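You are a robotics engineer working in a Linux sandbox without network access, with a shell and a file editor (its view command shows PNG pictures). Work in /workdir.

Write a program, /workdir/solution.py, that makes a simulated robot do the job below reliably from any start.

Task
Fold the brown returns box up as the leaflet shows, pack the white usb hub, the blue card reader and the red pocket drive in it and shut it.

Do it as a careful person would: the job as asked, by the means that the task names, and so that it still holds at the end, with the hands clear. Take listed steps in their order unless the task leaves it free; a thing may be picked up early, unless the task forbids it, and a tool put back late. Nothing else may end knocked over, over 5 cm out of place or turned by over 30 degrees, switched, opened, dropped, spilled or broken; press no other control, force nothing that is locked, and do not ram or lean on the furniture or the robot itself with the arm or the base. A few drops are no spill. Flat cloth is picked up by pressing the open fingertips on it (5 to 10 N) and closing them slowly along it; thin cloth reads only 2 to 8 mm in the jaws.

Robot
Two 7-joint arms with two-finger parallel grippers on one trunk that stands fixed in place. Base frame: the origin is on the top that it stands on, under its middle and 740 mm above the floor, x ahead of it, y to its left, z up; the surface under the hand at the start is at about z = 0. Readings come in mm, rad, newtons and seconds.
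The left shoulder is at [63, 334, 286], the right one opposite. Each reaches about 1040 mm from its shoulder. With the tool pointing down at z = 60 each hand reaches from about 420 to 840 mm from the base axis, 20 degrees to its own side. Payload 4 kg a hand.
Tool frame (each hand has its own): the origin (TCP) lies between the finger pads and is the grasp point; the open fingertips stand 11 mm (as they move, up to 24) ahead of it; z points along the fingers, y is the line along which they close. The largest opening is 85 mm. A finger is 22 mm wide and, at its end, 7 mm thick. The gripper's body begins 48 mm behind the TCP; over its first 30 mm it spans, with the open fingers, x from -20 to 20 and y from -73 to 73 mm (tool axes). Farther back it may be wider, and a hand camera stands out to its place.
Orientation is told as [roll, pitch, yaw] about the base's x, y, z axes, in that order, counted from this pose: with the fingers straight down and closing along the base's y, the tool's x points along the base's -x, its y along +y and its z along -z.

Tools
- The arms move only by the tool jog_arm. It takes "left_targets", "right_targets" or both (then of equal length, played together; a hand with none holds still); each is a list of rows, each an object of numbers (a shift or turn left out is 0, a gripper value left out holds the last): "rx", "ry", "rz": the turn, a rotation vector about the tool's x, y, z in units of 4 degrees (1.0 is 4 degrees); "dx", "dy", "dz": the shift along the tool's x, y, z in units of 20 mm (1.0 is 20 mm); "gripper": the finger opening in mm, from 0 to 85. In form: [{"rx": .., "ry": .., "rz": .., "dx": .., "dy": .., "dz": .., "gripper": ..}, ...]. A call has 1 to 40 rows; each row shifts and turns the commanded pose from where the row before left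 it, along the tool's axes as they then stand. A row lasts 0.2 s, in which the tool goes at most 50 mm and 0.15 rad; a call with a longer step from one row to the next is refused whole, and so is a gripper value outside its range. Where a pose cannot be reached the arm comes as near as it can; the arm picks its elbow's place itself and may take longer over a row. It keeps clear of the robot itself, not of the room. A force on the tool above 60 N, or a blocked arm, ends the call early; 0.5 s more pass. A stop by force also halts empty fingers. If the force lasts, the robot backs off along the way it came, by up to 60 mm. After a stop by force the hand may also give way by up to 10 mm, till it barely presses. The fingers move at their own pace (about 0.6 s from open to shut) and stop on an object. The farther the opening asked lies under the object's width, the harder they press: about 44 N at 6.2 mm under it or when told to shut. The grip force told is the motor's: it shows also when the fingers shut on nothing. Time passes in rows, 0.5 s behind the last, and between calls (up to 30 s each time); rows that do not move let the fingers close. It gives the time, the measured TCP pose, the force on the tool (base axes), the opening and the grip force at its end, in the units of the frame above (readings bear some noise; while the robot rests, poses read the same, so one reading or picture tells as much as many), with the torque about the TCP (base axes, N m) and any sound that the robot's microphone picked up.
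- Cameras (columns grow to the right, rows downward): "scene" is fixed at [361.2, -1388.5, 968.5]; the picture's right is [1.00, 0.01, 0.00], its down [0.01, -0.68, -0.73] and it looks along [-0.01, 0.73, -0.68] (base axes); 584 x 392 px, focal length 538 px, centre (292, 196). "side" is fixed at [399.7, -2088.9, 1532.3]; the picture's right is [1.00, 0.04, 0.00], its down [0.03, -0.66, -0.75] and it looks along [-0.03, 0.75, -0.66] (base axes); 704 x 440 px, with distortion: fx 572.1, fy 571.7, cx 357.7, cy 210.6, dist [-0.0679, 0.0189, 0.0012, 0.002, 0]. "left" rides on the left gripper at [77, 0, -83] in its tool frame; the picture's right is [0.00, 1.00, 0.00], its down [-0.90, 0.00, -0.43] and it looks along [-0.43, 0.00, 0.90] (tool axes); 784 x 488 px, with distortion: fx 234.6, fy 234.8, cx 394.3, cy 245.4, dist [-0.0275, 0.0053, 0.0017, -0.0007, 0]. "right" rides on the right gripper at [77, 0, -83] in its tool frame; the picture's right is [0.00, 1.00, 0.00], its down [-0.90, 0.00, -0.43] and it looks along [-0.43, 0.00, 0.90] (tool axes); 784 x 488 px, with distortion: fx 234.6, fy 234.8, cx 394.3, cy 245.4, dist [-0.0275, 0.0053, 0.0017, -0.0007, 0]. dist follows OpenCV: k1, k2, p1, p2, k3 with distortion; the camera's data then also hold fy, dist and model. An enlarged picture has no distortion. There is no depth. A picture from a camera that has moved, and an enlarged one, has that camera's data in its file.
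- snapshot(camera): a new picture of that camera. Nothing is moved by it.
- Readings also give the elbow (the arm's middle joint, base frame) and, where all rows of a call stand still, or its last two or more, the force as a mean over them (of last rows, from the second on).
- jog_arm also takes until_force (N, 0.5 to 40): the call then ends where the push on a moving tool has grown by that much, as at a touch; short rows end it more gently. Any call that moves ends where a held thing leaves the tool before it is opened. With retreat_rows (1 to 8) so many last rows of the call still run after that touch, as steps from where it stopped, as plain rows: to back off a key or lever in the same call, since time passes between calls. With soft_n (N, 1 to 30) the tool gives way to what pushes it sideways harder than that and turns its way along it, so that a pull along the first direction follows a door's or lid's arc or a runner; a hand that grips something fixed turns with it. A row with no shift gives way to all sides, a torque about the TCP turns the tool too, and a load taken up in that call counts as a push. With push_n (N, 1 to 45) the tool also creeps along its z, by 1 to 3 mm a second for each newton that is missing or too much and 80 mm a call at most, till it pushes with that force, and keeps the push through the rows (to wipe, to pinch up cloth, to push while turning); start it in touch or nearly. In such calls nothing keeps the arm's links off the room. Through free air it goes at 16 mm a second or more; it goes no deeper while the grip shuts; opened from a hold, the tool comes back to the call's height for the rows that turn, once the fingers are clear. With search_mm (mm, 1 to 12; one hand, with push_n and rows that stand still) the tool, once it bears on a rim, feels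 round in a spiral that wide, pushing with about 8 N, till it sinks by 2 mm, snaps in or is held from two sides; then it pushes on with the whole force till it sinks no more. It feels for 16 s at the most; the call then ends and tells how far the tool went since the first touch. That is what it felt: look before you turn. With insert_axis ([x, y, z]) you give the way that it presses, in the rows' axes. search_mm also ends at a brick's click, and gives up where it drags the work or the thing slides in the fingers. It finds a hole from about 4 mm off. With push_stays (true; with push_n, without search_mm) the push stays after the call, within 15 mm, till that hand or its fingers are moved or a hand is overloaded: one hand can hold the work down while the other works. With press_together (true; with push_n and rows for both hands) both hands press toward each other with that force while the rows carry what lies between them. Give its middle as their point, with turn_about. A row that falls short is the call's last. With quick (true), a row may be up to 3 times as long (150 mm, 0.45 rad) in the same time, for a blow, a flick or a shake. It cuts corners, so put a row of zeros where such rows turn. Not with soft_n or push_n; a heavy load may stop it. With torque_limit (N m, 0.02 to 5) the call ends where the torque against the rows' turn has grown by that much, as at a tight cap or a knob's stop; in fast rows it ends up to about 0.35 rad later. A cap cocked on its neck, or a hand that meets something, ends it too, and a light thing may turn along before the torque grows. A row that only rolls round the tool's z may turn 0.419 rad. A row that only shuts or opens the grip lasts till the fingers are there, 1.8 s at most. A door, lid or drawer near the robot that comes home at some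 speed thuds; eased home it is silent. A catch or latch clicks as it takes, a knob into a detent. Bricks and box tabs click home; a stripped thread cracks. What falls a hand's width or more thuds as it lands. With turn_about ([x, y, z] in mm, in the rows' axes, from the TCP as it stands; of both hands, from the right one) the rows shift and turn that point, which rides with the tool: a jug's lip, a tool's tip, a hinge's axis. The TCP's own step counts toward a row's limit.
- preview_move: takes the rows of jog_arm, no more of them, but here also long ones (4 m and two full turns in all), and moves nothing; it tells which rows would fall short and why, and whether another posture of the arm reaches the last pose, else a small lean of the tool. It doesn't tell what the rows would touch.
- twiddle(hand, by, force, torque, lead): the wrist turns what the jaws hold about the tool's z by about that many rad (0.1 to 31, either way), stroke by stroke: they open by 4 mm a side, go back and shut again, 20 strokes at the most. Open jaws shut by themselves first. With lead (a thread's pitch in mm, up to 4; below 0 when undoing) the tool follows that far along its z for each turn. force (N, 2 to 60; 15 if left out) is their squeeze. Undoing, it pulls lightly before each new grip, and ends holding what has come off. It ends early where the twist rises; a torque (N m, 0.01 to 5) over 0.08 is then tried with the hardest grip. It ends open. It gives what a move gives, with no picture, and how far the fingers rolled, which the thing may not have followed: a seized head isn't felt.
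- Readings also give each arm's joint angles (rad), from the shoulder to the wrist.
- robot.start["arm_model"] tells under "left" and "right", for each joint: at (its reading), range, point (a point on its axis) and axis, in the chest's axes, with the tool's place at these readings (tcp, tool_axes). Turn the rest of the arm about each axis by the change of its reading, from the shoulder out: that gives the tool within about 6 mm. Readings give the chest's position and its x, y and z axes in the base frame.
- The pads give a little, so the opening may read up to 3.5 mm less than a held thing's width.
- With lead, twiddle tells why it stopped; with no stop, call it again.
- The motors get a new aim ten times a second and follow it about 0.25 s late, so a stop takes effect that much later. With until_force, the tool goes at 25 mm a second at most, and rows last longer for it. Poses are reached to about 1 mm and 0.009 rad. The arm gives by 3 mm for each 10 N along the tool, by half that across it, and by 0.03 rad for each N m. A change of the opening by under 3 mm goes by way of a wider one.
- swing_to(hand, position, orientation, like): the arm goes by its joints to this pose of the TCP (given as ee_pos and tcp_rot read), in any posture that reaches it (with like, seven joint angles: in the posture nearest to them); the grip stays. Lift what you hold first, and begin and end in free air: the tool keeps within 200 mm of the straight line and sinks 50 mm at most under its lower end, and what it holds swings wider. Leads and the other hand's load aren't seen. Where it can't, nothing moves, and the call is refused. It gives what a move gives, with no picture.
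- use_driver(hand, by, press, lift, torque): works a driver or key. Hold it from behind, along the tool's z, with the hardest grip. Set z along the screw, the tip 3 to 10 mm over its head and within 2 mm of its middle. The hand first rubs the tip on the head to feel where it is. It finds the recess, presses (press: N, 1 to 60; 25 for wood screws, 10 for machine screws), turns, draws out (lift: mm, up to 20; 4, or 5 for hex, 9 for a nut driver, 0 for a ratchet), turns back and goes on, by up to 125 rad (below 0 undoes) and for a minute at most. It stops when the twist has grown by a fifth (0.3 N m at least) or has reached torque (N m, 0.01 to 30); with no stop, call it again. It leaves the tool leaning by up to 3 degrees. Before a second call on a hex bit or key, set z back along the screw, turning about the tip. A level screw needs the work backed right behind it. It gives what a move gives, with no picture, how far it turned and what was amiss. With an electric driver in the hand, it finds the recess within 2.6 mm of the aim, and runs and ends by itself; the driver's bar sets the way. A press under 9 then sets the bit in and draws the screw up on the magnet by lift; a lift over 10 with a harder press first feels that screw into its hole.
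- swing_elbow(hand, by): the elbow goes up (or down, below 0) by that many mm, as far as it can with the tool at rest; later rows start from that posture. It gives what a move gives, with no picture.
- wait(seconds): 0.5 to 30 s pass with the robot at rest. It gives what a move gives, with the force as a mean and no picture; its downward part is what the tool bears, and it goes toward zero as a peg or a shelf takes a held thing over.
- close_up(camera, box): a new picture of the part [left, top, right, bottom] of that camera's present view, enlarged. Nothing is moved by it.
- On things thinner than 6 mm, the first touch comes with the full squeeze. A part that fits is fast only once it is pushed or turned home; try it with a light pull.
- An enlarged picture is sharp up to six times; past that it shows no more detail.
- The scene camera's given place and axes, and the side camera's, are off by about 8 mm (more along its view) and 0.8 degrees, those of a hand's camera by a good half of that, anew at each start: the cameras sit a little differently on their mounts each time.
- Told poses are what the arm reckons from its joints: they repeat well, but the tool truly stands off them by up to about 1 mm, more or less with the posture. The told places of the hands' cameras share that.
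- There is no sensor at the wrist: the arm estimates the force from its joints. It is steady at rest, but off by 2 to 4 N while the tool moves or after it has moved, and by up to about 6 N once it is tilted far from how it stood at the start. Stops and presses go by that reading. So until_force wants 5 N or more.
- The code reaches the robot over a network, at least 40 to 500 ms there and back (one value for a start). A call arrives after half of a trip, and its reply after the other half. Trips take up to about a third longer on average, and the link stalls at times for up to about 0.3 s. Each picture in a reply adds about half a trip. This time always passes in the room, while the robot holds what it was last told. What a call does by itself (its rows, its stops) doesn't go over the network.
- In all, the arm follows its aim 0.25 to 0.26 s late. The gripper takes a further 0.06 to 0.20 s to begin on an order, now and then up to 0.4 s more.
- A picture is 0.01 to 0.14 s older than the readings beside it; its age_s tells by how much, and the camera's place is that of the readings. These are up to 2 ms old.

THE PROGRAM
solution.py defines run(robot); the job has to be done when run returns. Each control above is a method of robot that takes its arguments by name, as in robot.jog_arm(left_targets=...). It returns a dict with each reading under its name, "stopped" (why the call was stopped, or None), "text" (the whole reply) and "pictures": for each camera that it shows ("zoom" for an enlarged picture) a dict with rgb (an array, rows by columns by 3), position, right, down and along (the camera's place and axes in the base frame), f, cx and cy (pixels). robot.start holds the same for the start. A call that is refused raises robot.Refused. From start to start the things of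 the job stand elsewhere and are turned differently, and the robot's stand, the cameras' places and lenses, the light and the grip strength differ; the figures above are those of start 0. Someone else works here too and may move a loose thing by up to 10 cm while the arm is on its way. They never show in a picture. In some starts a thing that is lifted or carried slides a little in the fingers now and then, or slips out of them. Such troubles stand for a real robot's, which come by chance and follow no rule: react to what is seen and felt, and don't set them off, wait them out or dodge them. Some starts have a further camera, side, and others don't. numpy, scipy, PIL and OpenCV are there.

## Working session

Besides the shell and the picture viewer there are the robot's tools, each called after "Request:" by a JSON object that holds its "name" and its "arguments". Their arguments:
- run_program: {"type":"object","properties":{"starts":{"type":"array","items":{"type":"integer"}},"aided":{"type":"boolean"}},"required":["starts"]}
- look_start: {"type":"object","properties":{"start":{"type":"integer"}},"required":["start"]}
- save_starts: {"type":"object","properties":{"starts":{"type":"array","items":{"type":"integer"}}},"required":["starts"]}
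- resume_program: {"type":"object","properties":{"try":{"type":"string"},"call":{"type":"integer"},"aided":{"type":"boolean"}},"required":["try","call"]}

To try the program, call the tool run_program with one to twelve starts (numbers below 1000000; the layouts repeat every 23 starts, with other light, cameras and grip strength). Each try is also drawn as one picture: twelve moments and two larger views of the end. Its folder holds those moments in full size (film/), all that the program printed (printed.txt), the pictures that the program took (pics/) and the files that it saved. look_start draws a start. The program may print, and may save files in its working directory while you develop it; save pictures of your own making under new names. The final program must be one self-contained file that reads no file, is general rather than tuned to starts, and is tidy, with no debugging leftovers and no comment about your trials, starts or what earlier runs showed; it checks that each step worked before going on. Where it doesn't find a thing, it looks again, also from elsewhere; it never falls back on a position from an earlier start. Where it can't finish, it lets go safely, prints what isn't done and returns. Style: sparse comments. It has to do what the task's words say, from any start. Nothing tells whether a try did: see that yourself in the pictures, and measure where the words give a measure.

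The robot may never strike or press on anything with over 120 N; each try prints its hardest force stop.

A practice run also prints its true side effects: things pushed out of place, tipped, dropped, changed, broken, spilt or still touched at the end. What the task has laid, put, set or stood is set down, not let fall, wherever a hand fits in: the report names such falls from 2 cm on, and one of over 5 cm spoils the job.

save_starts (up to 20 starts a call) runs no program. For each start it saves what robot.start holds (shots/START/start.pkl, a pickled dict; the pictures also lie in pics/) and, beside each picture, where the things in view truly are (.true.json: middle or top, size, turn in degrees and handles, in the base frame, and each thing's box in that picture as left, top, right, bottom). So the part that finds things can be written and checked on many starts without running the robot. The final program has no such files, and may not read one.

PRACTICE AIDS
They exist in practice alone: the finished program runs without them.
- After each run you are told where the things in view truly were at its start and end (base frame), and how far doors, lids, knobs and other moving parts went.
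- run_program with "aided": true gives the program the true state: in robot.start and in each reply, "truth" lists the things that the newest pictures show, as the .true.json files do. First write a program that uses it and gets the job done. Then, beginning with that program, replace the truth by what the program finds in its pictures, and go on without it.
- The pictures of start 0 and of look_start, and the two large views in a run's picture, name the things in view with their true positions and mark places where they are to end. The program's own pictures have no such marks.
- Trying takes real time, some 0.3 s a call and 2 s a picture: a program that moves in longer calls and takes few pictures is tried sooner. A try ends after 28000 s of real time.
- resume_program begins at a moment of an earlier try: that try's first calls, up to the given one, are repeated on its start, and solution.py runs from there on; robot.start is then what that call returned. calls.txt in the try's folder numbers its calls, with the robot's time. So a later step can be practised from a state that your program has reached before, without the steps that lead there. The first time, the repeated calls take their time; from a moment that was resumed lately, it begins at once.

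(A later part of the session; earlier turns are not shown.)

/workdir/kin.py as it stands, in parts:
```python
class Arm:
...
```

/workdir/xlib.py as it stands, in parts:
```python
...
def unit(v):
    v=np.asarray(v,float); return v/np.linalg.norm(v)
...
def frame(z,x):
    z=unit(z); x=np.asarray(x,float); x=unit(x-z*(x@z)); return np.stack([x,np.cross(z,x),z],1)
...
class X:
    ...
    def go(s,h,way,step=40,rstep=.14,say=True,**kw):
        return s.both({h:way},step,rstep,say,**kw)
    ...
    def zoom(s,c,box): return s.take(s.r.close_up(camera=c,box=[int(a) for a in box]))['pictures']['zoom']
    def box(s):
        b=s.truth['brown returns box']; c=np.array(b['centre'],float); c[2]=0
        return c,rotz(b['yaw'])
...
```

Request:
{"name": "run_program", "arguments": {"starts": [22]}}

```text
start 22: the program ran to its end; ended at 32 s after 17 calls; force stops 0; side effects: none; picture: runs/020_start22/film.png
truly, at the start (base frame, mm): brown returns box middle [245.0, -306.0, 2.0], turned 44.0 degrees; white usb hub middle [475.0, -635.0, 9.0], turned 104.0 degrees; brown returns box inside top [244.0, -305.0, 3.0], turned 44.0 degrees; blue card reader middle [448.0, -490.0, 9.0], turned -36.0 degrees; red pocket drive middle [559.0, -428.0, 8.0], turned -60.0 degrees; box leaflet middle [420.0, -53.0, 133.0], turned -55.0 degrees; brown returns box inner wall middle [361.0, -427.0, 2.0], turned to -0.0 degrees (shut 90.0, open 0.0); brown returns box wall top middle [340.0, -405.0, 2.0], turned to -0.0 degrees (shut 90.0, open 0.0); brown returns box front wall middle [320.0, -384.0, 2.0], turned to -0.0 degrees (shut 90.0, open 0.0); brown returns box left front ear middle [231.0, -469.0, 2.0], turned to -0.0 degrees (shut 90.0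, open 0.0); brown returns box right front ear middle [408.0, -298.0, 2.0], turned to -0.0 degrees (shut 90.0, open 0.0); brown returns box right side middle [333.0, -220.0, 2.0], turned to 0.0 degrees (shut 90.0, open 0.0)
truly, at the end (base frame, mm): brown returns box middle [245.0, -306.0, 2.0], turned 44.0 degrees; white usb hub middle [475.0, -635.0, 9.0], turned 104.0 degrees; brown returns box inside top [244.0, -305.0, 3.0], turned 44.0 degrees; blue card reader middle [448.0, -490.0, 9.0], turned -36.0 degrees; red pocket drive middle [559.0, -428.0, 8.0], turned -60.0 degrees; brown returns box right back ear middle [259.0, -143.0, 2.0], turned to 0.0 degrees (shut 90.0, open 0.0); brown returns box back wall middle [170.0, -228.0, 2.0], turned to -0.0 degrees (shut 90.0, open 0.0); brown returns box right side middle [333.0, -220.0, 2.0], turned to 0.0 degrees (shut 90.0, open 0.0); box leaflet middle [420.0, -53.0, 133.0], turned -55.0 degrees; brown returns box right lid wing middle [177.0, -73.0, 2.0], turned to 0.0 degrees (shut 90.0, open 0.0); brown returns box lid middle [98.0, -154.0, 2.0], turned to 0.0 degrees (shut 90.0, open 0.0); brown returns box right front ear middle [408.0, -298.0, 2.0], turned to -0.0 degrees (shut 90.0, open 0.0); brown returns box front wall middle [320.0, -384.0, 2.0], turned to -0.0 degrees (shut 90.0, open 0.0); brown returns box left back ear middle [81.0, -314.0, 2.0], turned to 0.0 degrees (shut 90.0, open 0.0); brown returns box left side middle [156.0, -391.0, 2.0], turned to 0.0 degrees (shut 90.0, open 0.0); brown returns box wall top middle [340.0, -405.0, 2.0], turned to -0.0 degrees (shut 90.0, open 0.0)
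truly, parts that move: brown returns box inner wall turns from 90 (shut) to 0 (open) degrees: -0 at the start, -0 to -0 on the way, -0 at the end; brown returns box wall top turns from 90 (shut) to 0 (open) degrees: -0 at the start, -0 to -0 on the way, -0 at the end; brown returns box front wall turns from 90 (shut) to 0 (open) degrees: -0 at the start, -0 to -0 on the way, -0 at the end; brown returns box left front ear turns from 90 (shut) to 0 (open) degrees: -0 at the start, -0 to -0 on the way, -0 at the end; brown returns box right front ear turns from 90 (shut) to 0 (open) degrees: -0 at the start, -0 to -0 on the way, -0 at the end; brown returns box right side turns from 90 (shut) to 0 (open) degrees: 0 at the start, 0 to 0 on the way, 0 at the end; brown returns box left side turns from 90 (shut) to 0 (open) degrees: 0 at the start, 0 to 0 on the way, 0 at the end; brown returns box back wall turns from 90 (shut) to 0 (open) degrees: -0 at the start, -0 to -0 on the way, -0 at the end
r [ -19.   29.   17.   99.  -10.   53. -110.] [-0. -0. -1. -0.  0. -0. -0.] [ 254. -404.  652.] [-1. -1.  0.] []
r [ -21.   38.   14.  104.  -14.   39. -106.] [-0. -0. -1. -0.  1. -0. -1.] [ 303. -429.  615.] [-1. -2.  0.] []
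r [-32.  38.  -2. 104.   2.  38. -61.] [ 0. -0.  0.  0. -0. -0.  0.] [ 276. -473.  618.] [0. 1. 0.] []
r [-54.  52. -16.  84. -10.  66. -43.] [ 0. -0.  0.  0. -0.  0.  0.] [ 253. -600.  544.] [1. 1. 0.] []
r [  11.   42.   32.  117.   24.   20. -100.] [ 0.  0.  0.  0. -0. -0.  0.] [ 339. -282.  597.] [ 0.  0. -0.] []
r [-33.  38.  -4. 104.   4.  38. -63.] [-1.  0. -1. -0.  1.  0. -1.] [ 275. -476.  617.] [-2. -3. -0.] []
r [-28.  24.  -2. 138.   3.  17. -67.] [-1.  0. -1. -0.  1.  0. -1.] [ 209. -416.  670.] [-1. -2. -0.] []
r [-14.  40.   4. 113.   8.  56. -78.] [ 1.  0.  2.  0. -1. -0.  1.] [ 320. -402.  609.] [ 2.  6. -0.] []
r [-28.  24.  -2. 138.   3.  17. -67.] [-0.  0. -1. -0.  1.  0. -1.] [ 210. -416.  669.] [-1. -1. -0.] []
r [-29.  -2.  -3. 118.   0.  64. -63.] [-2.  0. -2. -0. -0. -0.  0.] [  42. -326.  706.] [0. 0. 0.] []
r [-24.  40.  -4.  56.   3.  83. -69.] [ 1. -0.  1.  0. -1. -0.  0.] [ 307. -445.  607.] [1. 2. 0.] []
r [-24.  40.  -4.  57.   3.  83. -69.] [ 0.  0.  0. -0. -0.  0.  0.] [ 306. -445.  608.] [ 0.  0. -0.] []
l [ 50.  23.  -4.  70.   2.  87. 126.] [ 1. -0.  2.  0. -1. -0.  1.] [169. 209. 674.] [-3. -2.  0.] []
l [ 53.  33. -12.  90. -14.  32. 129.] [-1.  0. -2. -0.  2. -0. -1.] [202. 150. 638.] [ 4.  2. -1.] []
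l [ 44.  55. -28.  96. -12.  -1. 139.] [-0.  0. -0.  0. -4. -0.  4.] [312.  98. 530.] [ 0.  0. -0.] []
l [ 56.  56.  -3.  74. -37.  41.  89.] [-0.  0. -0. -0.  0. -0. -0.] [262.  45. 521.] [ 1.  1. -0.] []
l [ 72.  37.   3.  64.  -2.  78. 111.] [-1.  0. -1. -0.  1. -0. -1.] [144.  90. 621.] [ 3.  1. -0.] []
```

```bash
cd /workdir
cat > e1.py <<'E'
def run(robot):
    x=X(robot); c,B=x.box()
    h='right'
    cam=robot.start['pictures']['scene']
    p=np.array([400,-620,120.])
    def zz(p,w):
        d=p-cam['position']; z=d@cam['along']; u=cam['f']*(d@cam['right'])/z+cam['cx']; v=cam['f']*(d@cam['down'])/z+cam['cy']
        r=w*cam['f']/z
        x.zoom('scene',[max(0,u-r*1.49),max(0,v-r),u+r*1.49,v+r])
    view=unit(p+60*Z-cam['position'])
    up=unit(Z-view*view[2])
    side=np.cross(view,up)
    R=frame(-up,-side)
    x.go(h,[(p,R,0)]); zz(p+up*100,135); zz(p+up*10,40); print(x.last['right_joint angles'])
E
cat xlib.py e1.py > solution.py
```

```text
(no output)
```

Request:
{"name": "run_program", "arguments": {"starts": [20], "aided": true}}

```text
start 20: the program ran to its end; ended at 2 s after 3 calls; force stops 0; side effects: none; picture: runs/021_start20/film.png
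truly, at the start (base frame, mm): brown returns box middle [260.0, -378.0, 2.0], turned 62.0 degrees; white usb hub middle [456.0, -622.0, 9.0], turned 151.0 degrees; brown returns box inside top [259.0, -377.0, 3.0], turned 62.0 degrees; blue card reader middle [519.0, -536.0, 9.0], turned 174.0 degrees; red pocket drive middle [535.0, -396.0, 8.0], turned -28.0 degrees; box leaflet middle [457.0, -90.0, 133.0], turned -48.0 degrees; brown returns box inner wall middle [408.0, -457.0, 2.0], turned to -0.0 degrees (shut 90.0, open 0.0); brown returns box wall top middle [382.0, -443.0, 2.0], turned to -0.0 degrees (shut 90.0, open 0.0); brown returns box front wall middle [356.0, -429.0, 2.0], turned to -0.0 degrees (shut 90.0, open 0.0); brown returns box left front ear middle [297.0, -537.0, 2.0], turned to -0.0 degrees (shut 90.0, open 0.0); brown returns box right front ear middle [413.0, -320.0, 2.0], turned to -0.0 degrees (shut 90.0, open 0.0); brown returns box left side middle [202.0, -487.0, 2.0], turned to 0.0 degrees (shut 90.0, open 0.0); brown returns box right side middle [318.0, -269.0, 2.0], turned to 0.0 degrees (shut 90.0, open 0.0); brown returns box back wall middle [164.0, -327.0, 2.0], turned to -0.0 degrees (shut 90.0, open 0.0); brown returns box right back ear middle [223.0, -219.0, 2.0], turned to 0.0 degrees (shut 90.0, open 0.0); brown returns box left back ear middle [107.0, -436.0, 2.0], turned to 0.0 degrees (shut 90.0, open 0.0)
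truly, at the end (base frame, mm): brown returns box middle [260.0, -378.0, 2.0], turned 62.0 degrees; white usb hub middle [456.0, -622.0, 9.0], turned 151.0 degrees; brown returns box inside top [259.0, -377.0, 3.0], turned 62.0 degrees; blue card reader middle [519.0, -536.0, 9.0], turned 174.0 degrees; red pocket drive middle [535.0, -396.0, 8.0], turned -28.0 degrees; brown returns box left front ear middle [297.0, -537.0, 2.0], turned to -0.0 degrees (shut 90.0, open 0.0); brown returns box inner wall middle [408.0, -457.0, 2.0], turned to -0.0 degrees (shut 90.0, open 0.0); brown returns box wall top middle [382.0, -443.0, 2.0], turned to -0.0 degrees (shut 90.0, open 0.0); brown returns box front wall middle [356.0, -429.0, 2.0], turned to -0.0 degrees (shut 90.0, open 0.0); brown returns box left side middle [202.0, -487.0, 2.0], turned to 0.0 degrees (shut 90.0, open 0.0); box leaflet middle [457.0, -90.0, 133.0], turned -48.0 degrees; brown returns box right front ear middle [413.0, -320.0, 2.0], turned to -0.0 degrees (shut 90.0, open 0.0); brown returns box left back ear middle [107.0, -436.0, 2.0], turned to 0.0 degrees (shut 90.0, open 0.0); brown returns box right side middle [318.0, -269.0, 2.0], turned to 0.0 degrees (shut 90.0, open 0.0); brown returns box back wall middle [164.0, -327.0, 2.0], turned to -0.0 degrees (shut 90.0, open 0.0); brown returns box right back ear middle [223.0, -219.0, 2.0], turned to 0.0 degrees (shut 90.0, open 0.0)
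truly, parts that move: brown returns box inner wall turns from 90 (shut) to 0 (open) degrees: -0 at the start, -0 to -0 on the way, -0 at the end; brown returns box wall top turns from 90 (shut) to 0 (open) degrees: -0 at the start, -0 to -0 on the way, -0 at the end; brown returns box front wall turns from 90 (shut) to 0 (open) degrees: -0 at the start, -0 to -0 on the way, -0 at the end; brown returns box left front ear turns from 90 (shut) to 0 (open) degrees: -0 at the start, -0 to -0 on the way, -0 at the end; brown returns box right front ear turns from 90 (shut) to 0 (open) degrees: -0 at the start, -0 to -0 on the way, -0 at the end; brown returns box left side turns from 90 (shut) to 0 (open) degrees: 0 at the start, 0 to 0 on the way, 0 at the end; brown returns box right side turns from 90 (shut) to 0 (open) degrees: 0 at the start, 0 to 0 on the way, 0 at the end; brown returns box back wall turns from 90 (shut) to 0 (open) degrees: -0 at the start, -0 to -0 on the way, -0 at the end
#1 r t2 [ 399.9 -620.4  120.6] err [-0.1 -0.4  0.6] 0.3deg F [-3.   2.3 -0.8] op 0.0 34.2 
[0.496, 0.911, 1.136, 2.068, -0.194, 0.424, -2.803]
```

```bash
cd /workdir; ls; cat xlib.py; cat kin.py; ls runs/021_start20/pics
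```

```text
e1.py
geo.py
kin.py
mont.py
ortho.py
pics
runs
shots
solution.py
start0
t.py
truth.py
v
xlib.py
import numpy as np, cv2, time
from scipy.spatial.transform import Rotation as Rot
np.set_printoptions(precision=1,suppress=True,linewidth=200)
R0=np.diag([-1.,1.,-1.])
Z=np.array([0,0,1.])
def unit(v):
    v=np.asarray(v,float); return v/np.linalg.norm(v)
def rotz(a): return Rot.from_euler('z',a,degrees=True).as_matrix()
def rotv(axis,deg): return Rot.from_rotvec(unit(axis)*np.radians(deg)).as_matrix()
def frame(z,x):
    z=unit(z); x=np.asarray(x,float); x=unit(x-z*(x@z)); return np.stack([x,np.cross(z,x),z],1)
def rpy(R): return [float(a) for a in Rot.from_matrix(R@R0.T).as_euler('xyz')]
class X:
    def __init__(s,robot):
        s.r=robot; s.last=dict(robot.start); s.truth={}; s.take(robot.start); s.n=0
        s.cmd={h:s.pose(h) for h in('left','right')}
    def take(s,rep):
        s.last.update(rep)
        t=rep.get('truth')
        if t:
            for a in (t['things'] if isinstance(t,dict) else t): s.truth[a['name'].replace('brown returns box ','')]=a
        return rep
    def pose(s,h):
        return np.array(s.last[h+'_ee_pos'],float),Rot.from_euler('xyz',s.last[h+'_tcp_rot']).as_matrix()@R0
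    def force(s,h): return np.array(s.last[h+'_ft_force'])
    def rows(s,h,way,step=40,rstep=.14):
        p,R=s.cmd[h]; out=[]
        for w in way:
            q,Q=np.asarray(w[0],float),w[1]; g=w[2] if len(w)>2 else None
            rv=Rot.from_matrix(R.T@Q).as_rotvec()
            n=w[3] if len(w)>3 else max(1,int(np.ceil(max(np.linalg.norm(q-p)/step,np.linalg.norm(rv)/rstep))))
            d=(q-p)/n
            for i in range(n):
                dd=R.T@d/20; r=np.degrees(rv/n)/4
                row=dict(zip(('dx','dy','dz','rx','ry','rz'),map(float,[*dd,*r])))
                if g is not None: row['gripper']=float(g)
                out.append(row); R=R@Rot.from_rotvec(rv/n).as_matrix()
            p,R=q,Q
        return out,(p,R)
    def go(s,h,way,step=40,rstep=.14,say=True,**kw):
        return s.both({h:way},step,rstep,say,**kw)
    def both(s,ways,step=40,rstep=.14,say=True,**kw):
        rows={};end={}
        for h in ways: rows[h],end[h]=s.rows(h,ways[h],step,rstep)
        n=max(map(len,rows.values()))
        for h in rows: rows[h]+=[{'dx':0.}]*(n-len(rows[h]))
        for i in range(0,n,40):
            rep=s.take(s.r.jog_arm(**{h+'_targets':rows[h][i:i+40] for h in rows},**kw)); s.n+=1
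            short='out of reach' in rep['text']
            if rep['stopped'] or short: break
        for h in rows:
            s.cmd[h]=s.pose(h) if rep['stopped'] or short or 'push_n' in kw or 'soft_n' in kw else end[h]
            if say or short or rep['stopped']: s.say(h,rep,end[h])
        if short: raise SystemExit('short')
        return rep
    def say(s,h,rep,end=None):
        p,R=s.pose(h)
        e='' if end is None else 'err %s %.1fdeg'%(p-end[0],np.degrees(Rot.from_matrix(R.T@end[1]).magnitude()))
        print('#%d'%(s.r._n-1),h[0],'t%.0f'%rep['time'],p,e,'F',s.force(h),'op',s.last[h+'_opening'],s.last[h+'_finger_force'],(rep['stopped'] or '')[:60],*[l for l in rep['text'].split('\n') if l and not l.startswith(('left_','right_','left joints','right joints','time','chest','stopped'))])
    def swing(s,h,p,R,like=None):
        kw={} if like is None else {'like':[float(a) for a in like]}
        rep=s.take(s.r.swing_to(hand=h,position=[float(a) for a in p],orientation=rpy(R),**kw))
        s.cmd[h]=(np.array(p,float),R); s.say(h,rep,s.cmd[h]); return rep
    def snap(s,c): return s.take(s.r.snapshot(camera=c))['pictures'][c]
    def zoom(s,c,box): return s.take(s.r.close_up(camera=c,box=[int(a) for a in box]))['pictures']['zoom']
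    def box(s):
        b=s.truth['brown returns box']; c=np.array(b['centre'],float); c[2]=0
        return c,rotz(b['yaw'])
    def angles(s):
        print('   ',s.truth['brown returns box']['centre'],s.truth['brown returns box']['yaw'],'tilt',s.truth['brown returns box']['tilt'],{k:v['now'] for k,v in s.truth.items() if 'now' in v and abs(v['now'])>.5})
def tipz(w): return 11+np.sqrt(57.5**2-(37-(85.4-w)/2)**2)-44.3
def at(P,R,local): return np.asarray(P,float)-R@np.asarray(local,float)
class Arm:
    def __init__(s,model,chest):
        s.at=np.array(model['at']); s.lo,s.hi=np.array(model['range']).T
        s.pt=np.array(model['point'])+chest; s.ax=np.array([unit(a) for a in model['axis']])
        s.tcp=np.array(model['tcp'])+chest
        s.R=Rot.from_matrix(np.array(model['tool_axes']).T).as_matrix()
        s.K=np.array([np.cross(np.eye(3),a) for a in s.ax]); s.K2=s.K@s.K
    def fk(s,q):
        q=np.atleast_2d(q); n=len(q); d=q-s.at
        E=np.eye(3)+np.sin(d)[...,None,None]*s.K+(1-np.cos(d))[...,None,None]*s.K2
        R=np.tile(np.eye(3),(n,1,1)); P=np.empty((n,8,3)); A=np.empty((n,7,3)); P[:,0]=s.pt[0]
        pts=np.vstack([s.pt,s.tcp])
        for i in range(7):
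            A[:,i]=R@s.ax[i]; R=R@E[:,i]; P[:,i+1]=P[:,i]+R@(pts[i+1]-pts[i])
        return P,A,R@s.R
    def ik(s,q,p,R,iters=40):
        q=np.atleast_2d(q).astype(float).copy()
        for _ in range(iters):
            P,A,Q=s.fk(q)
            e=np.hstack([(p-P[:,7])/300,Rot.from_matrix(R@Q.transpose(0,2,1)).as_rotvec()])
            err=np.linalg.norm(e,axis=1)
            if err.max()<1e-3: break
            J=np.concatenate([np.cross(A,P[:,7:]-P[:,:7])/300,A],2)
            e=e/np.maximum(1,err/.5)[:,None]
            for k in range(2):
                dq=(J@np.linalg.solve(J.transpose(0,2,1)@J+1e-3*np.eye(6),e[...,None]))[...,0]
                hit=((q+dq<s.lo+.03)|(q+dq>s.hi-.03))
                if k or not hit.any(): break
                J=J*np.where(hit,.02,1)[...,None]
            q=np.clip(q+dq,s.lo+.03,s.hi-.03)
        return q,err
000_left.json
000_left.png
000_right.json
000_right.png
000_scene.json
000_scene.png
000_side.json
000_side.png
002_zoom.json
002_zoom.png
003_zoom.json
003_zoom.png
```

View /workdir/runs/021_start20/pics/002_zoom.png

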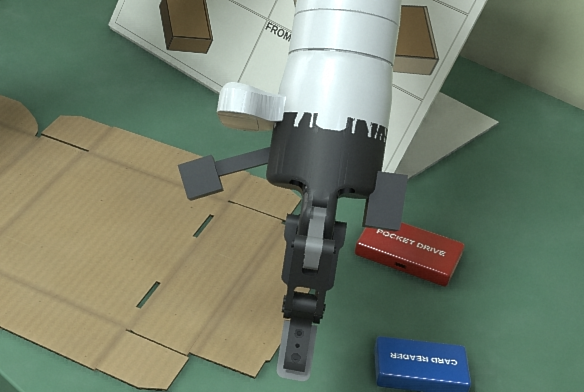

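View /workdir/runs/021_start20/pics/003_zoom.png

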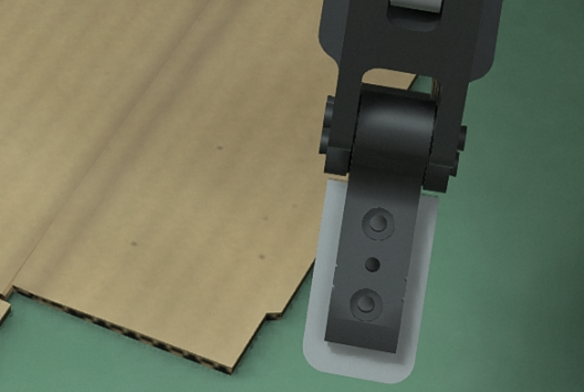

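View /workdir/start0/pics/000_scene.png

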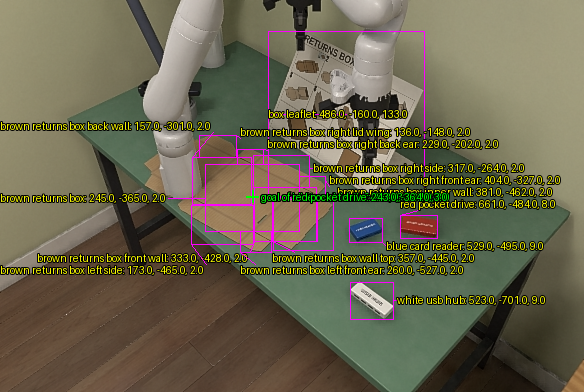

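```bash
cd /workdir; cat geo.py ortho.py truth.py mont.py; ls v; cat e1.py; cat shots/0/pics/*scene.true.json | head -c 5000
```

```text
from truth import *
import numpy as np, collections
acc=collections.defaultdict(lambda:collections.defaultdict(list))
for s in range(23):
    d=truth(s); b=d['brown returns box']
    a=np.radians(b['yaw'])
    # refine yaw
    R=np.array([[np.cos(a),-np.sin(a),0],[np.sin(a),np.cos(a),0],[0,0,1]])
    c=np.array(b['centre']);c[2]=0
    for n,t in d.items():
        if n.startswith('brown'):
            for k in('centre','pivot','top'):
                if k in t: acc[n][k].append(R.T@(np.array(t[k])-c))
            if 'handles' in t:
                for i,h in enumerate(t['handles']): acc[n]['h%d'%i].append(R.T@(np.array(h)-c))
            if 'axis' in t: acc[n]['axis'].append(R.T@np.array(t['axis']))
            if 'shut_open' in t: acc[n]['so'].append(t['shut_open'])
    print(s,'base L',(R.T@(np.array([60,330,0])-c)).round(),'base R',(R.T@(np.array([60,-330,0])-c)).round(),'mast',(R.T@(np.array([0,0,0])-c)).round(),'leaf',(R.T@(np.array(d['box leaflet']['centre'])-c)).round(),d['box leaflet']['yaw']-b['yaw'])
for n in acc:
    print(n)
    for k,v in acc[n].items(): print('    ',k,len(v),np.mean(v,0).round(1),np.std(v,0).round(1))
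import numpy as np, cv2, pickle, json
from PIL import Image
def project(p,P):
    d=np.asarray(P,float)-np.asarray(p['position'])
    z=d@np.asarray(p['along']); x=d@np.asarray(p['right'])/z; y=d@np.asarray(p['down'])/z
    ok=z>1
    if p.get('dist') is not None:
        k1,k2,p1,p2,k3=p['dist']; r2=x*x+y*y; ok&=r2<5
        k=1+k1*r2+k2*r2**2+k3*r2**3
        x,y=x*k+2*p1*x*y+p2*(r2+2*x*x),y*k+p1*(r2+2*y*y)+2*p2*x*y
    return np.where(ok,p['f']*x+p['cx'],-99),np.where(ok,p.get('fy',p['f'])*y+p['cy'],-99)
def ortho(p,c,yaw,ext,res,z=0):
    # image right = frame x, image up = frame y
    xs=np.arange(ext[0],ext[1],res); ys=np.arange(ext[3],ext[2],-res)
    X,Y=np.meshgrid(xs,ys); a=np.radians(yaw)
    P=np.stack([c[0]+X*np.cos(a)-Y*np.sin(a),c[1]+X*np.sin(a)+Y*np.cos(a),0*X+z],-1)
    u,v=project(p,P)
    return cv2.remap(p['rgb'],(u-.5).astype('f4'),(v-.5).astype('f4'),cv2.INTER_LINEAR)
def load(f):
    p=json.load(open(f[:-4]+'.json')); p['rgb']=np.array(Image.open(f).convert('RGB')); return p
if __name__=='__main__':
    from truth import truth
    T=[]
    for s in range(23):
        st=pickle.load(open(f'shots/{s}/start.pkl','rb'))
        o=ortho(st['pictures']['side'],(0,0),-90,(-1000,1100,-400,1000),6).copy()
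        for x in range(-400,1000,200): cv2.line(o,(0,int((1000-x)/6)),(1000,int((1000-x)/6)),(255,255,0) if x==0 else (90,90,90),1)
        for y in range(-1000,1100,200): cv2.line(o,(int((y+1000)/6),0),(int((y+1000)/6),1000),(255,255,0) if y==0 else (90,90,90),1)
        cv2.putText(o,str(s),(5,20),0,.7,(255,0,0),2)
        T.append(o)
    T+=[T[0]*0]*2
    Image.fromarray(np.vstack([np.hstack(T[i*5:i*5+5]) for i in range(5)])).save('v/m.png')
import json,glob,sys,pickle
def truth(s):
    d={}
    for f in glob.glob(f'shots/{s}/pics/*.true.json'):
        for t in json.load(open(f))['things']: d[t['name']]=t
    return d
if __name__=='__main__':
  for s in range(23):
    d=truth(s); st=pickle.load(open(f'shots/{s}/start.pkl','rb'))
    print('==',s,list(st['pictures']),st['left_ee_pos'],st['right_ee_pos'],st['chest position'], st['arm_model']['left']['point'][0],st['arm_model']['right']['point'][0])
    for n,t in d.items():
        if 'size' in t: print('   ',n,t.get('centre',t.get('top')),t['size'],t['yaw'])
import sys
from PIL import Image, ImageDraw
def mont(out,files,cols=2,size=None):
    ims=[Image.open(f).convert('RGB') for f in files]
    w,h=size or (max(i.size[0] for i in ims),max(i.size[1] for i in ims))
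    rows=(len(ims)+cols-1)//cols
    W=Image.new('RGB',(w*cols,h*rows))
    for k,(i,f) in enumerate(zip(ims,files)):
        s=min(w/i.size[0],h/i.size[1])
        if size: i=i.resize((int(i.size[0]*s),int(i.size[1]*s)),Image.LANCZOS)
        ImageDraw.Draw(i).text((3,3),f.split('/')[-1],fill=(255,255,0))
        W.paste(i,(w*(k%cols),h*(k//cols)))
    W.save(out)
if __name__=='__main__':
    a=sys.argv
    size=None
    if 'x' in a[3] and a[3][0].isdigit() and '.' not in a[3]:
        size=tuple(map(int,a[3].split('x'))); files=a[4:]
    else: files=a[3:]
    mont(a[1],files,int(a[2]),size)
m.png
scenes0.png
scenes1.png
def run(robot):
    x=X(robot); c,B=x.box()
    h='right'
    cam=robot.start['pictures']['scene']
    p=np.array([400,-620,120.])
    def zz(p,w):
        d=p-cam['position']; z=d@cam['along']; u=cam['f']*(d@cam['right'])/z+cam['cx']; v=cam['f']*(d@cam['down'])/z+cam['cy']
        r=w*cam['f']/z
        x.zoom('scene',[max(0,u-r*1.49),max(0,v-r),u+r*1.49,v+r])
    view=unit(p+60*Z-cam['position'])
    up=unit(Z-view*view[2])
    side=np.cross(view,up)
    R=frame(-up,-side)
    x.go(h,[(p,R,0)]); zz(p+up*100,135); zz(p+up*10,40); print(x.last['right_joint angles'])
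{"time_s": 0.0, "things": [{"name": "brown returns box", "centre": [245.0, -365.0, 2.0], "size": [193.0, 163.0, 3.0], "yaw": 54.0, "tilt": 0, "foot_top_z": [0.0, 3.0], "box": [205, 164, 299, 231]}, {"name": "white usb hub", "centre": [523.0, -701.0, 9.0], "size": [95.0, 32.0, 18.0], "yaw": -44.0, "tilt": 0, "foot_top_z": [0.0, 18.0], "box": [350, 282, 393, 319]}, {"name": "brown returns box inside", "top": [243.0, -364.0, 3.0], "size": [166.0, 126.0], "yaw": 54.0}, {"name": "blue card reader", "centre": [529.0, -495.0, 9.0], "size": [70.0, 42.0, 17.0], "yaw": 25.0, "tilt": 0, "foot_top_z": [0.0, 17.0], "box": [349, 218, 382, 242]}, {"name": "red pocket drive", "centre": [661.0, -484.0, 8.0], "size": [85.0, 50.0, 16.0], "yaw": 167.0, "tilt": 0, "foot_top_z": [0.0, 16.0], "box": [400, 215, 437, 238]}, {"name": "box leaflet", "centre": [486.0, -160.0, 133.0], "size": [420.0, 193.0, 265.0], "yaw": -48.0, "tilt": 0, "foot_top_z": [0.0, 265.0], "box": [268, 31, 424, 199]}, {"name": "brown returns box inner wall", "centre": [381.0, -462.0, 2.0], "handles": [[396.0, -473.0, 2.0]], "moves": "turns", "axis": [-0.58, -0.81, 0.0], "pivot": [360.0, -447.0, 2.0], "now": -0.0, "shut_open": [90.0, 0.0], "box": [273, 197, 333, 250]}, {"name": "brown returns box wall top", "centre": [357.0, -445.0, 2.0], "moves": "turns", "axis": [-0.58, -0.81, 0.0], "pivot": [354.0, -443.0, 2.0], "now": -0.0, "shut_open": [90.0, 0.0], "box": [272, 196, 317, 241]}, {"name": "brown returns box front wall", "centre": [333.0, -428.0, 2.0], "moves": "turns", "axis": [-0.58, -0.81, 0.0], "pivot": [311.0, -412.0, 2.0], "now": -0.0, "shut_open": [90.0, 0.0], "box": [254, 187, 316, 241]}, {"name": "brown returns box right back ear", "centre": [229.0, -202.0, 2.0], "handles": [[208.0, -192.0, 2.0]], "moves": "turns",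 "axis": [0.58, 0.81, 0.0], "pivot": [253.0, -218.0, 2.0], "now": 0.0, "shut_open": [90.0, 0.0], "box": [237, 149, 263, 164]}, {"name": "brown returns box right side", "centre": [317.0, -264.0, 2.0], "moves": "turns", "axis": [0.81, -0.58, 0.0], "pivot": [301.0, -286.0, 2.0], "now": 0.0, "shut_open": [90.0, 0.0], "box": [253, 155, 309, 187]}, {"name": "brown returns box right front ear", "centre": [404.0, -327.0, 2.0], "handles": [[420.0, -344.0, 2.0]], "moves": "turns", "axis": [-0.58, -0.81, 0.0], "pivot": [380.0, -310.0, 2.0], "now": -0.0, "shut_open": [90.0, 0.0], "box": [299, 176, 325, 195]}, {"name": "brown returns box left front ear", "centre": [260.0, -527.0, 2.0], "handles": [[285.0, -532.0, 2.0]], "moves": "turns", "axis": [-0.58, -0.81, 0.0], "pivot": [236.0, -511.0, 2.0], "now": -0.0, "shut_open": [90.0, 0.0], "box": [240, 231, 271, 252]}, {"name": "brown returns box right lid wing", "centre": [136.0, -148.0, 2.0], "handles": [[135.0, -127.0, 2.0]], "moves": "turns", "axis": [0.81, -0.58, 0.0], "pivot": [127.0, -167.0, 2.0], "now": 0.0, "shut_open": [90.0, 0.0], "box": [199, 135, 236, 157]}, {"name": "brown returns box back wall", "centre": [157.0, -301.0, 2.0], "moves": "turns", "axis": [0.58, 0.81, 0.0], "pivot": [178.0, -317.0, 2.0], "now": -0.0, "shut_open": [90.0, 0.0], "box": [192, 157, 251, 204]}, {"name": "brown returns box left side", "centre": [173.0, -465.0, 2.0], "moves": "turns", "axis": [-0.81, 0.58, 0.0], "pivot": [189.0, -443.0, 2.0], "now": 0.0, "shut_open": [90.0, 0.0], "box": [191, 205, 253, 244]}]}
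```

```bash
cd /workdir; ls runs; ls pics | head -50; for d in runs/*; do echo $d $(ls $d/pics | wc -l); done; ls runs/013_start22 runs/013_start22/film
```

```text
003_start2
004_start20
005_start20
006_start20
007_start22
008_start22
009_start22
010_start22
011_start22
012_start22
013_start22
014_start22
015_start22
016_start22
017_start22
018_start22
019_start22
020_start22
021_start20
runs/003_start2 20
runs/004_start20 16
runs/005_start20 12
runs/006_start20 22
runs/007_start22 16
runs/008_start22 0
runs/009_start22 16
runs/010_start22 20
runs/011_start22 12
runs/012_start22 12
runs/013_start22 6
runs/014_start22 14
runs/015_start22 16
runs/016_start22 18
runs/017_start22 12
runs/018_start22 18
runs/019_start22 8
runs/020_start22 8
runs/021_start20 12
runs/013_start22:
calls.txt
film
film.png
pics
printed.txt
solution.py

runs/013_start22/film:
00_12s.png
01_12s.png
02_20s.png
03_20s.png
04_20s.png
05_20s.png
06_26s.png
07_26s.png
08_26s.png
09_26s.png
10_31s.png
11_31s.pngls: cannot access 'runs/008_start22/pics': No such file or directory
```

View /workdir/v/scenes0.png

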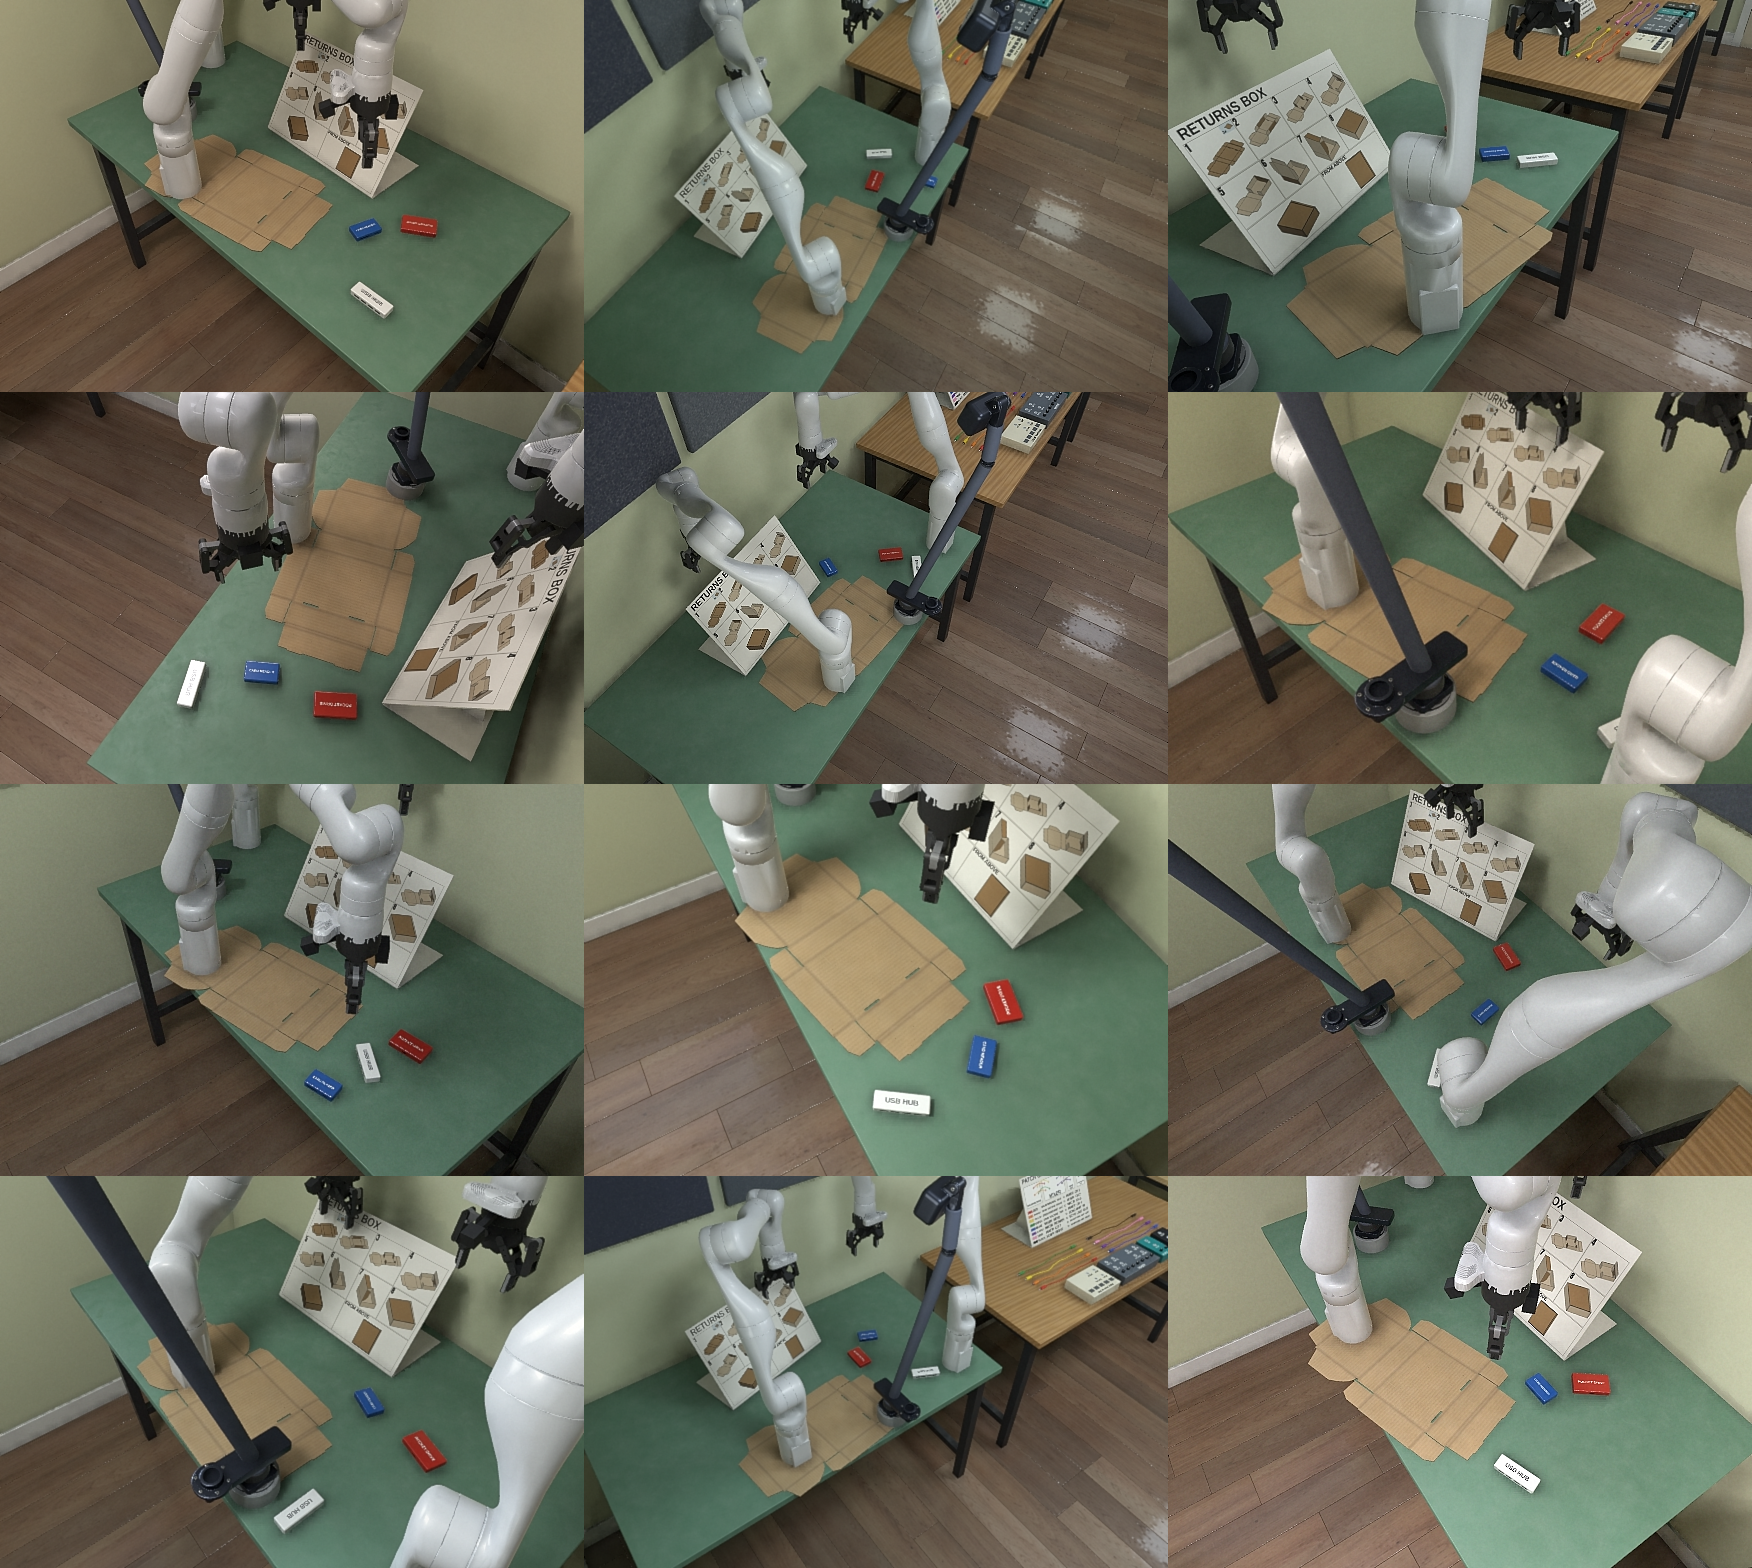

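```bash
cd /workdir; ls runs/003_start2/pics runs/004_start20/pics; python3 mont.py v/m.png 3 runs/003_start2/pics/*zoom.png
```

```text
runs/003_start2/pics:
000_left.json
000_left.png
000_right.json
000_right.png
000_scene.json
000_scene.png
000_side.json
000_side.png
001_zoom.json
001_zoom.png
002_zoom.json
002_zoom.png
003_zoom.json
003_zoom.png
004_zoom.json
004_zoom.png
005_zoom.json
005_zoom.png
006_zoom.json
006_zoom.png

runs/004_start20/pics:
000_left.json
000_left.png
000_right.json
000_right.png
000_scene.json
000_scene.png
000_side.json
000_side.png
002_right.json
002_right.png
006_zoom.json
006_zoom.png
009_scene.json
009_scene.png
011_scene.json
011_scene.png
```

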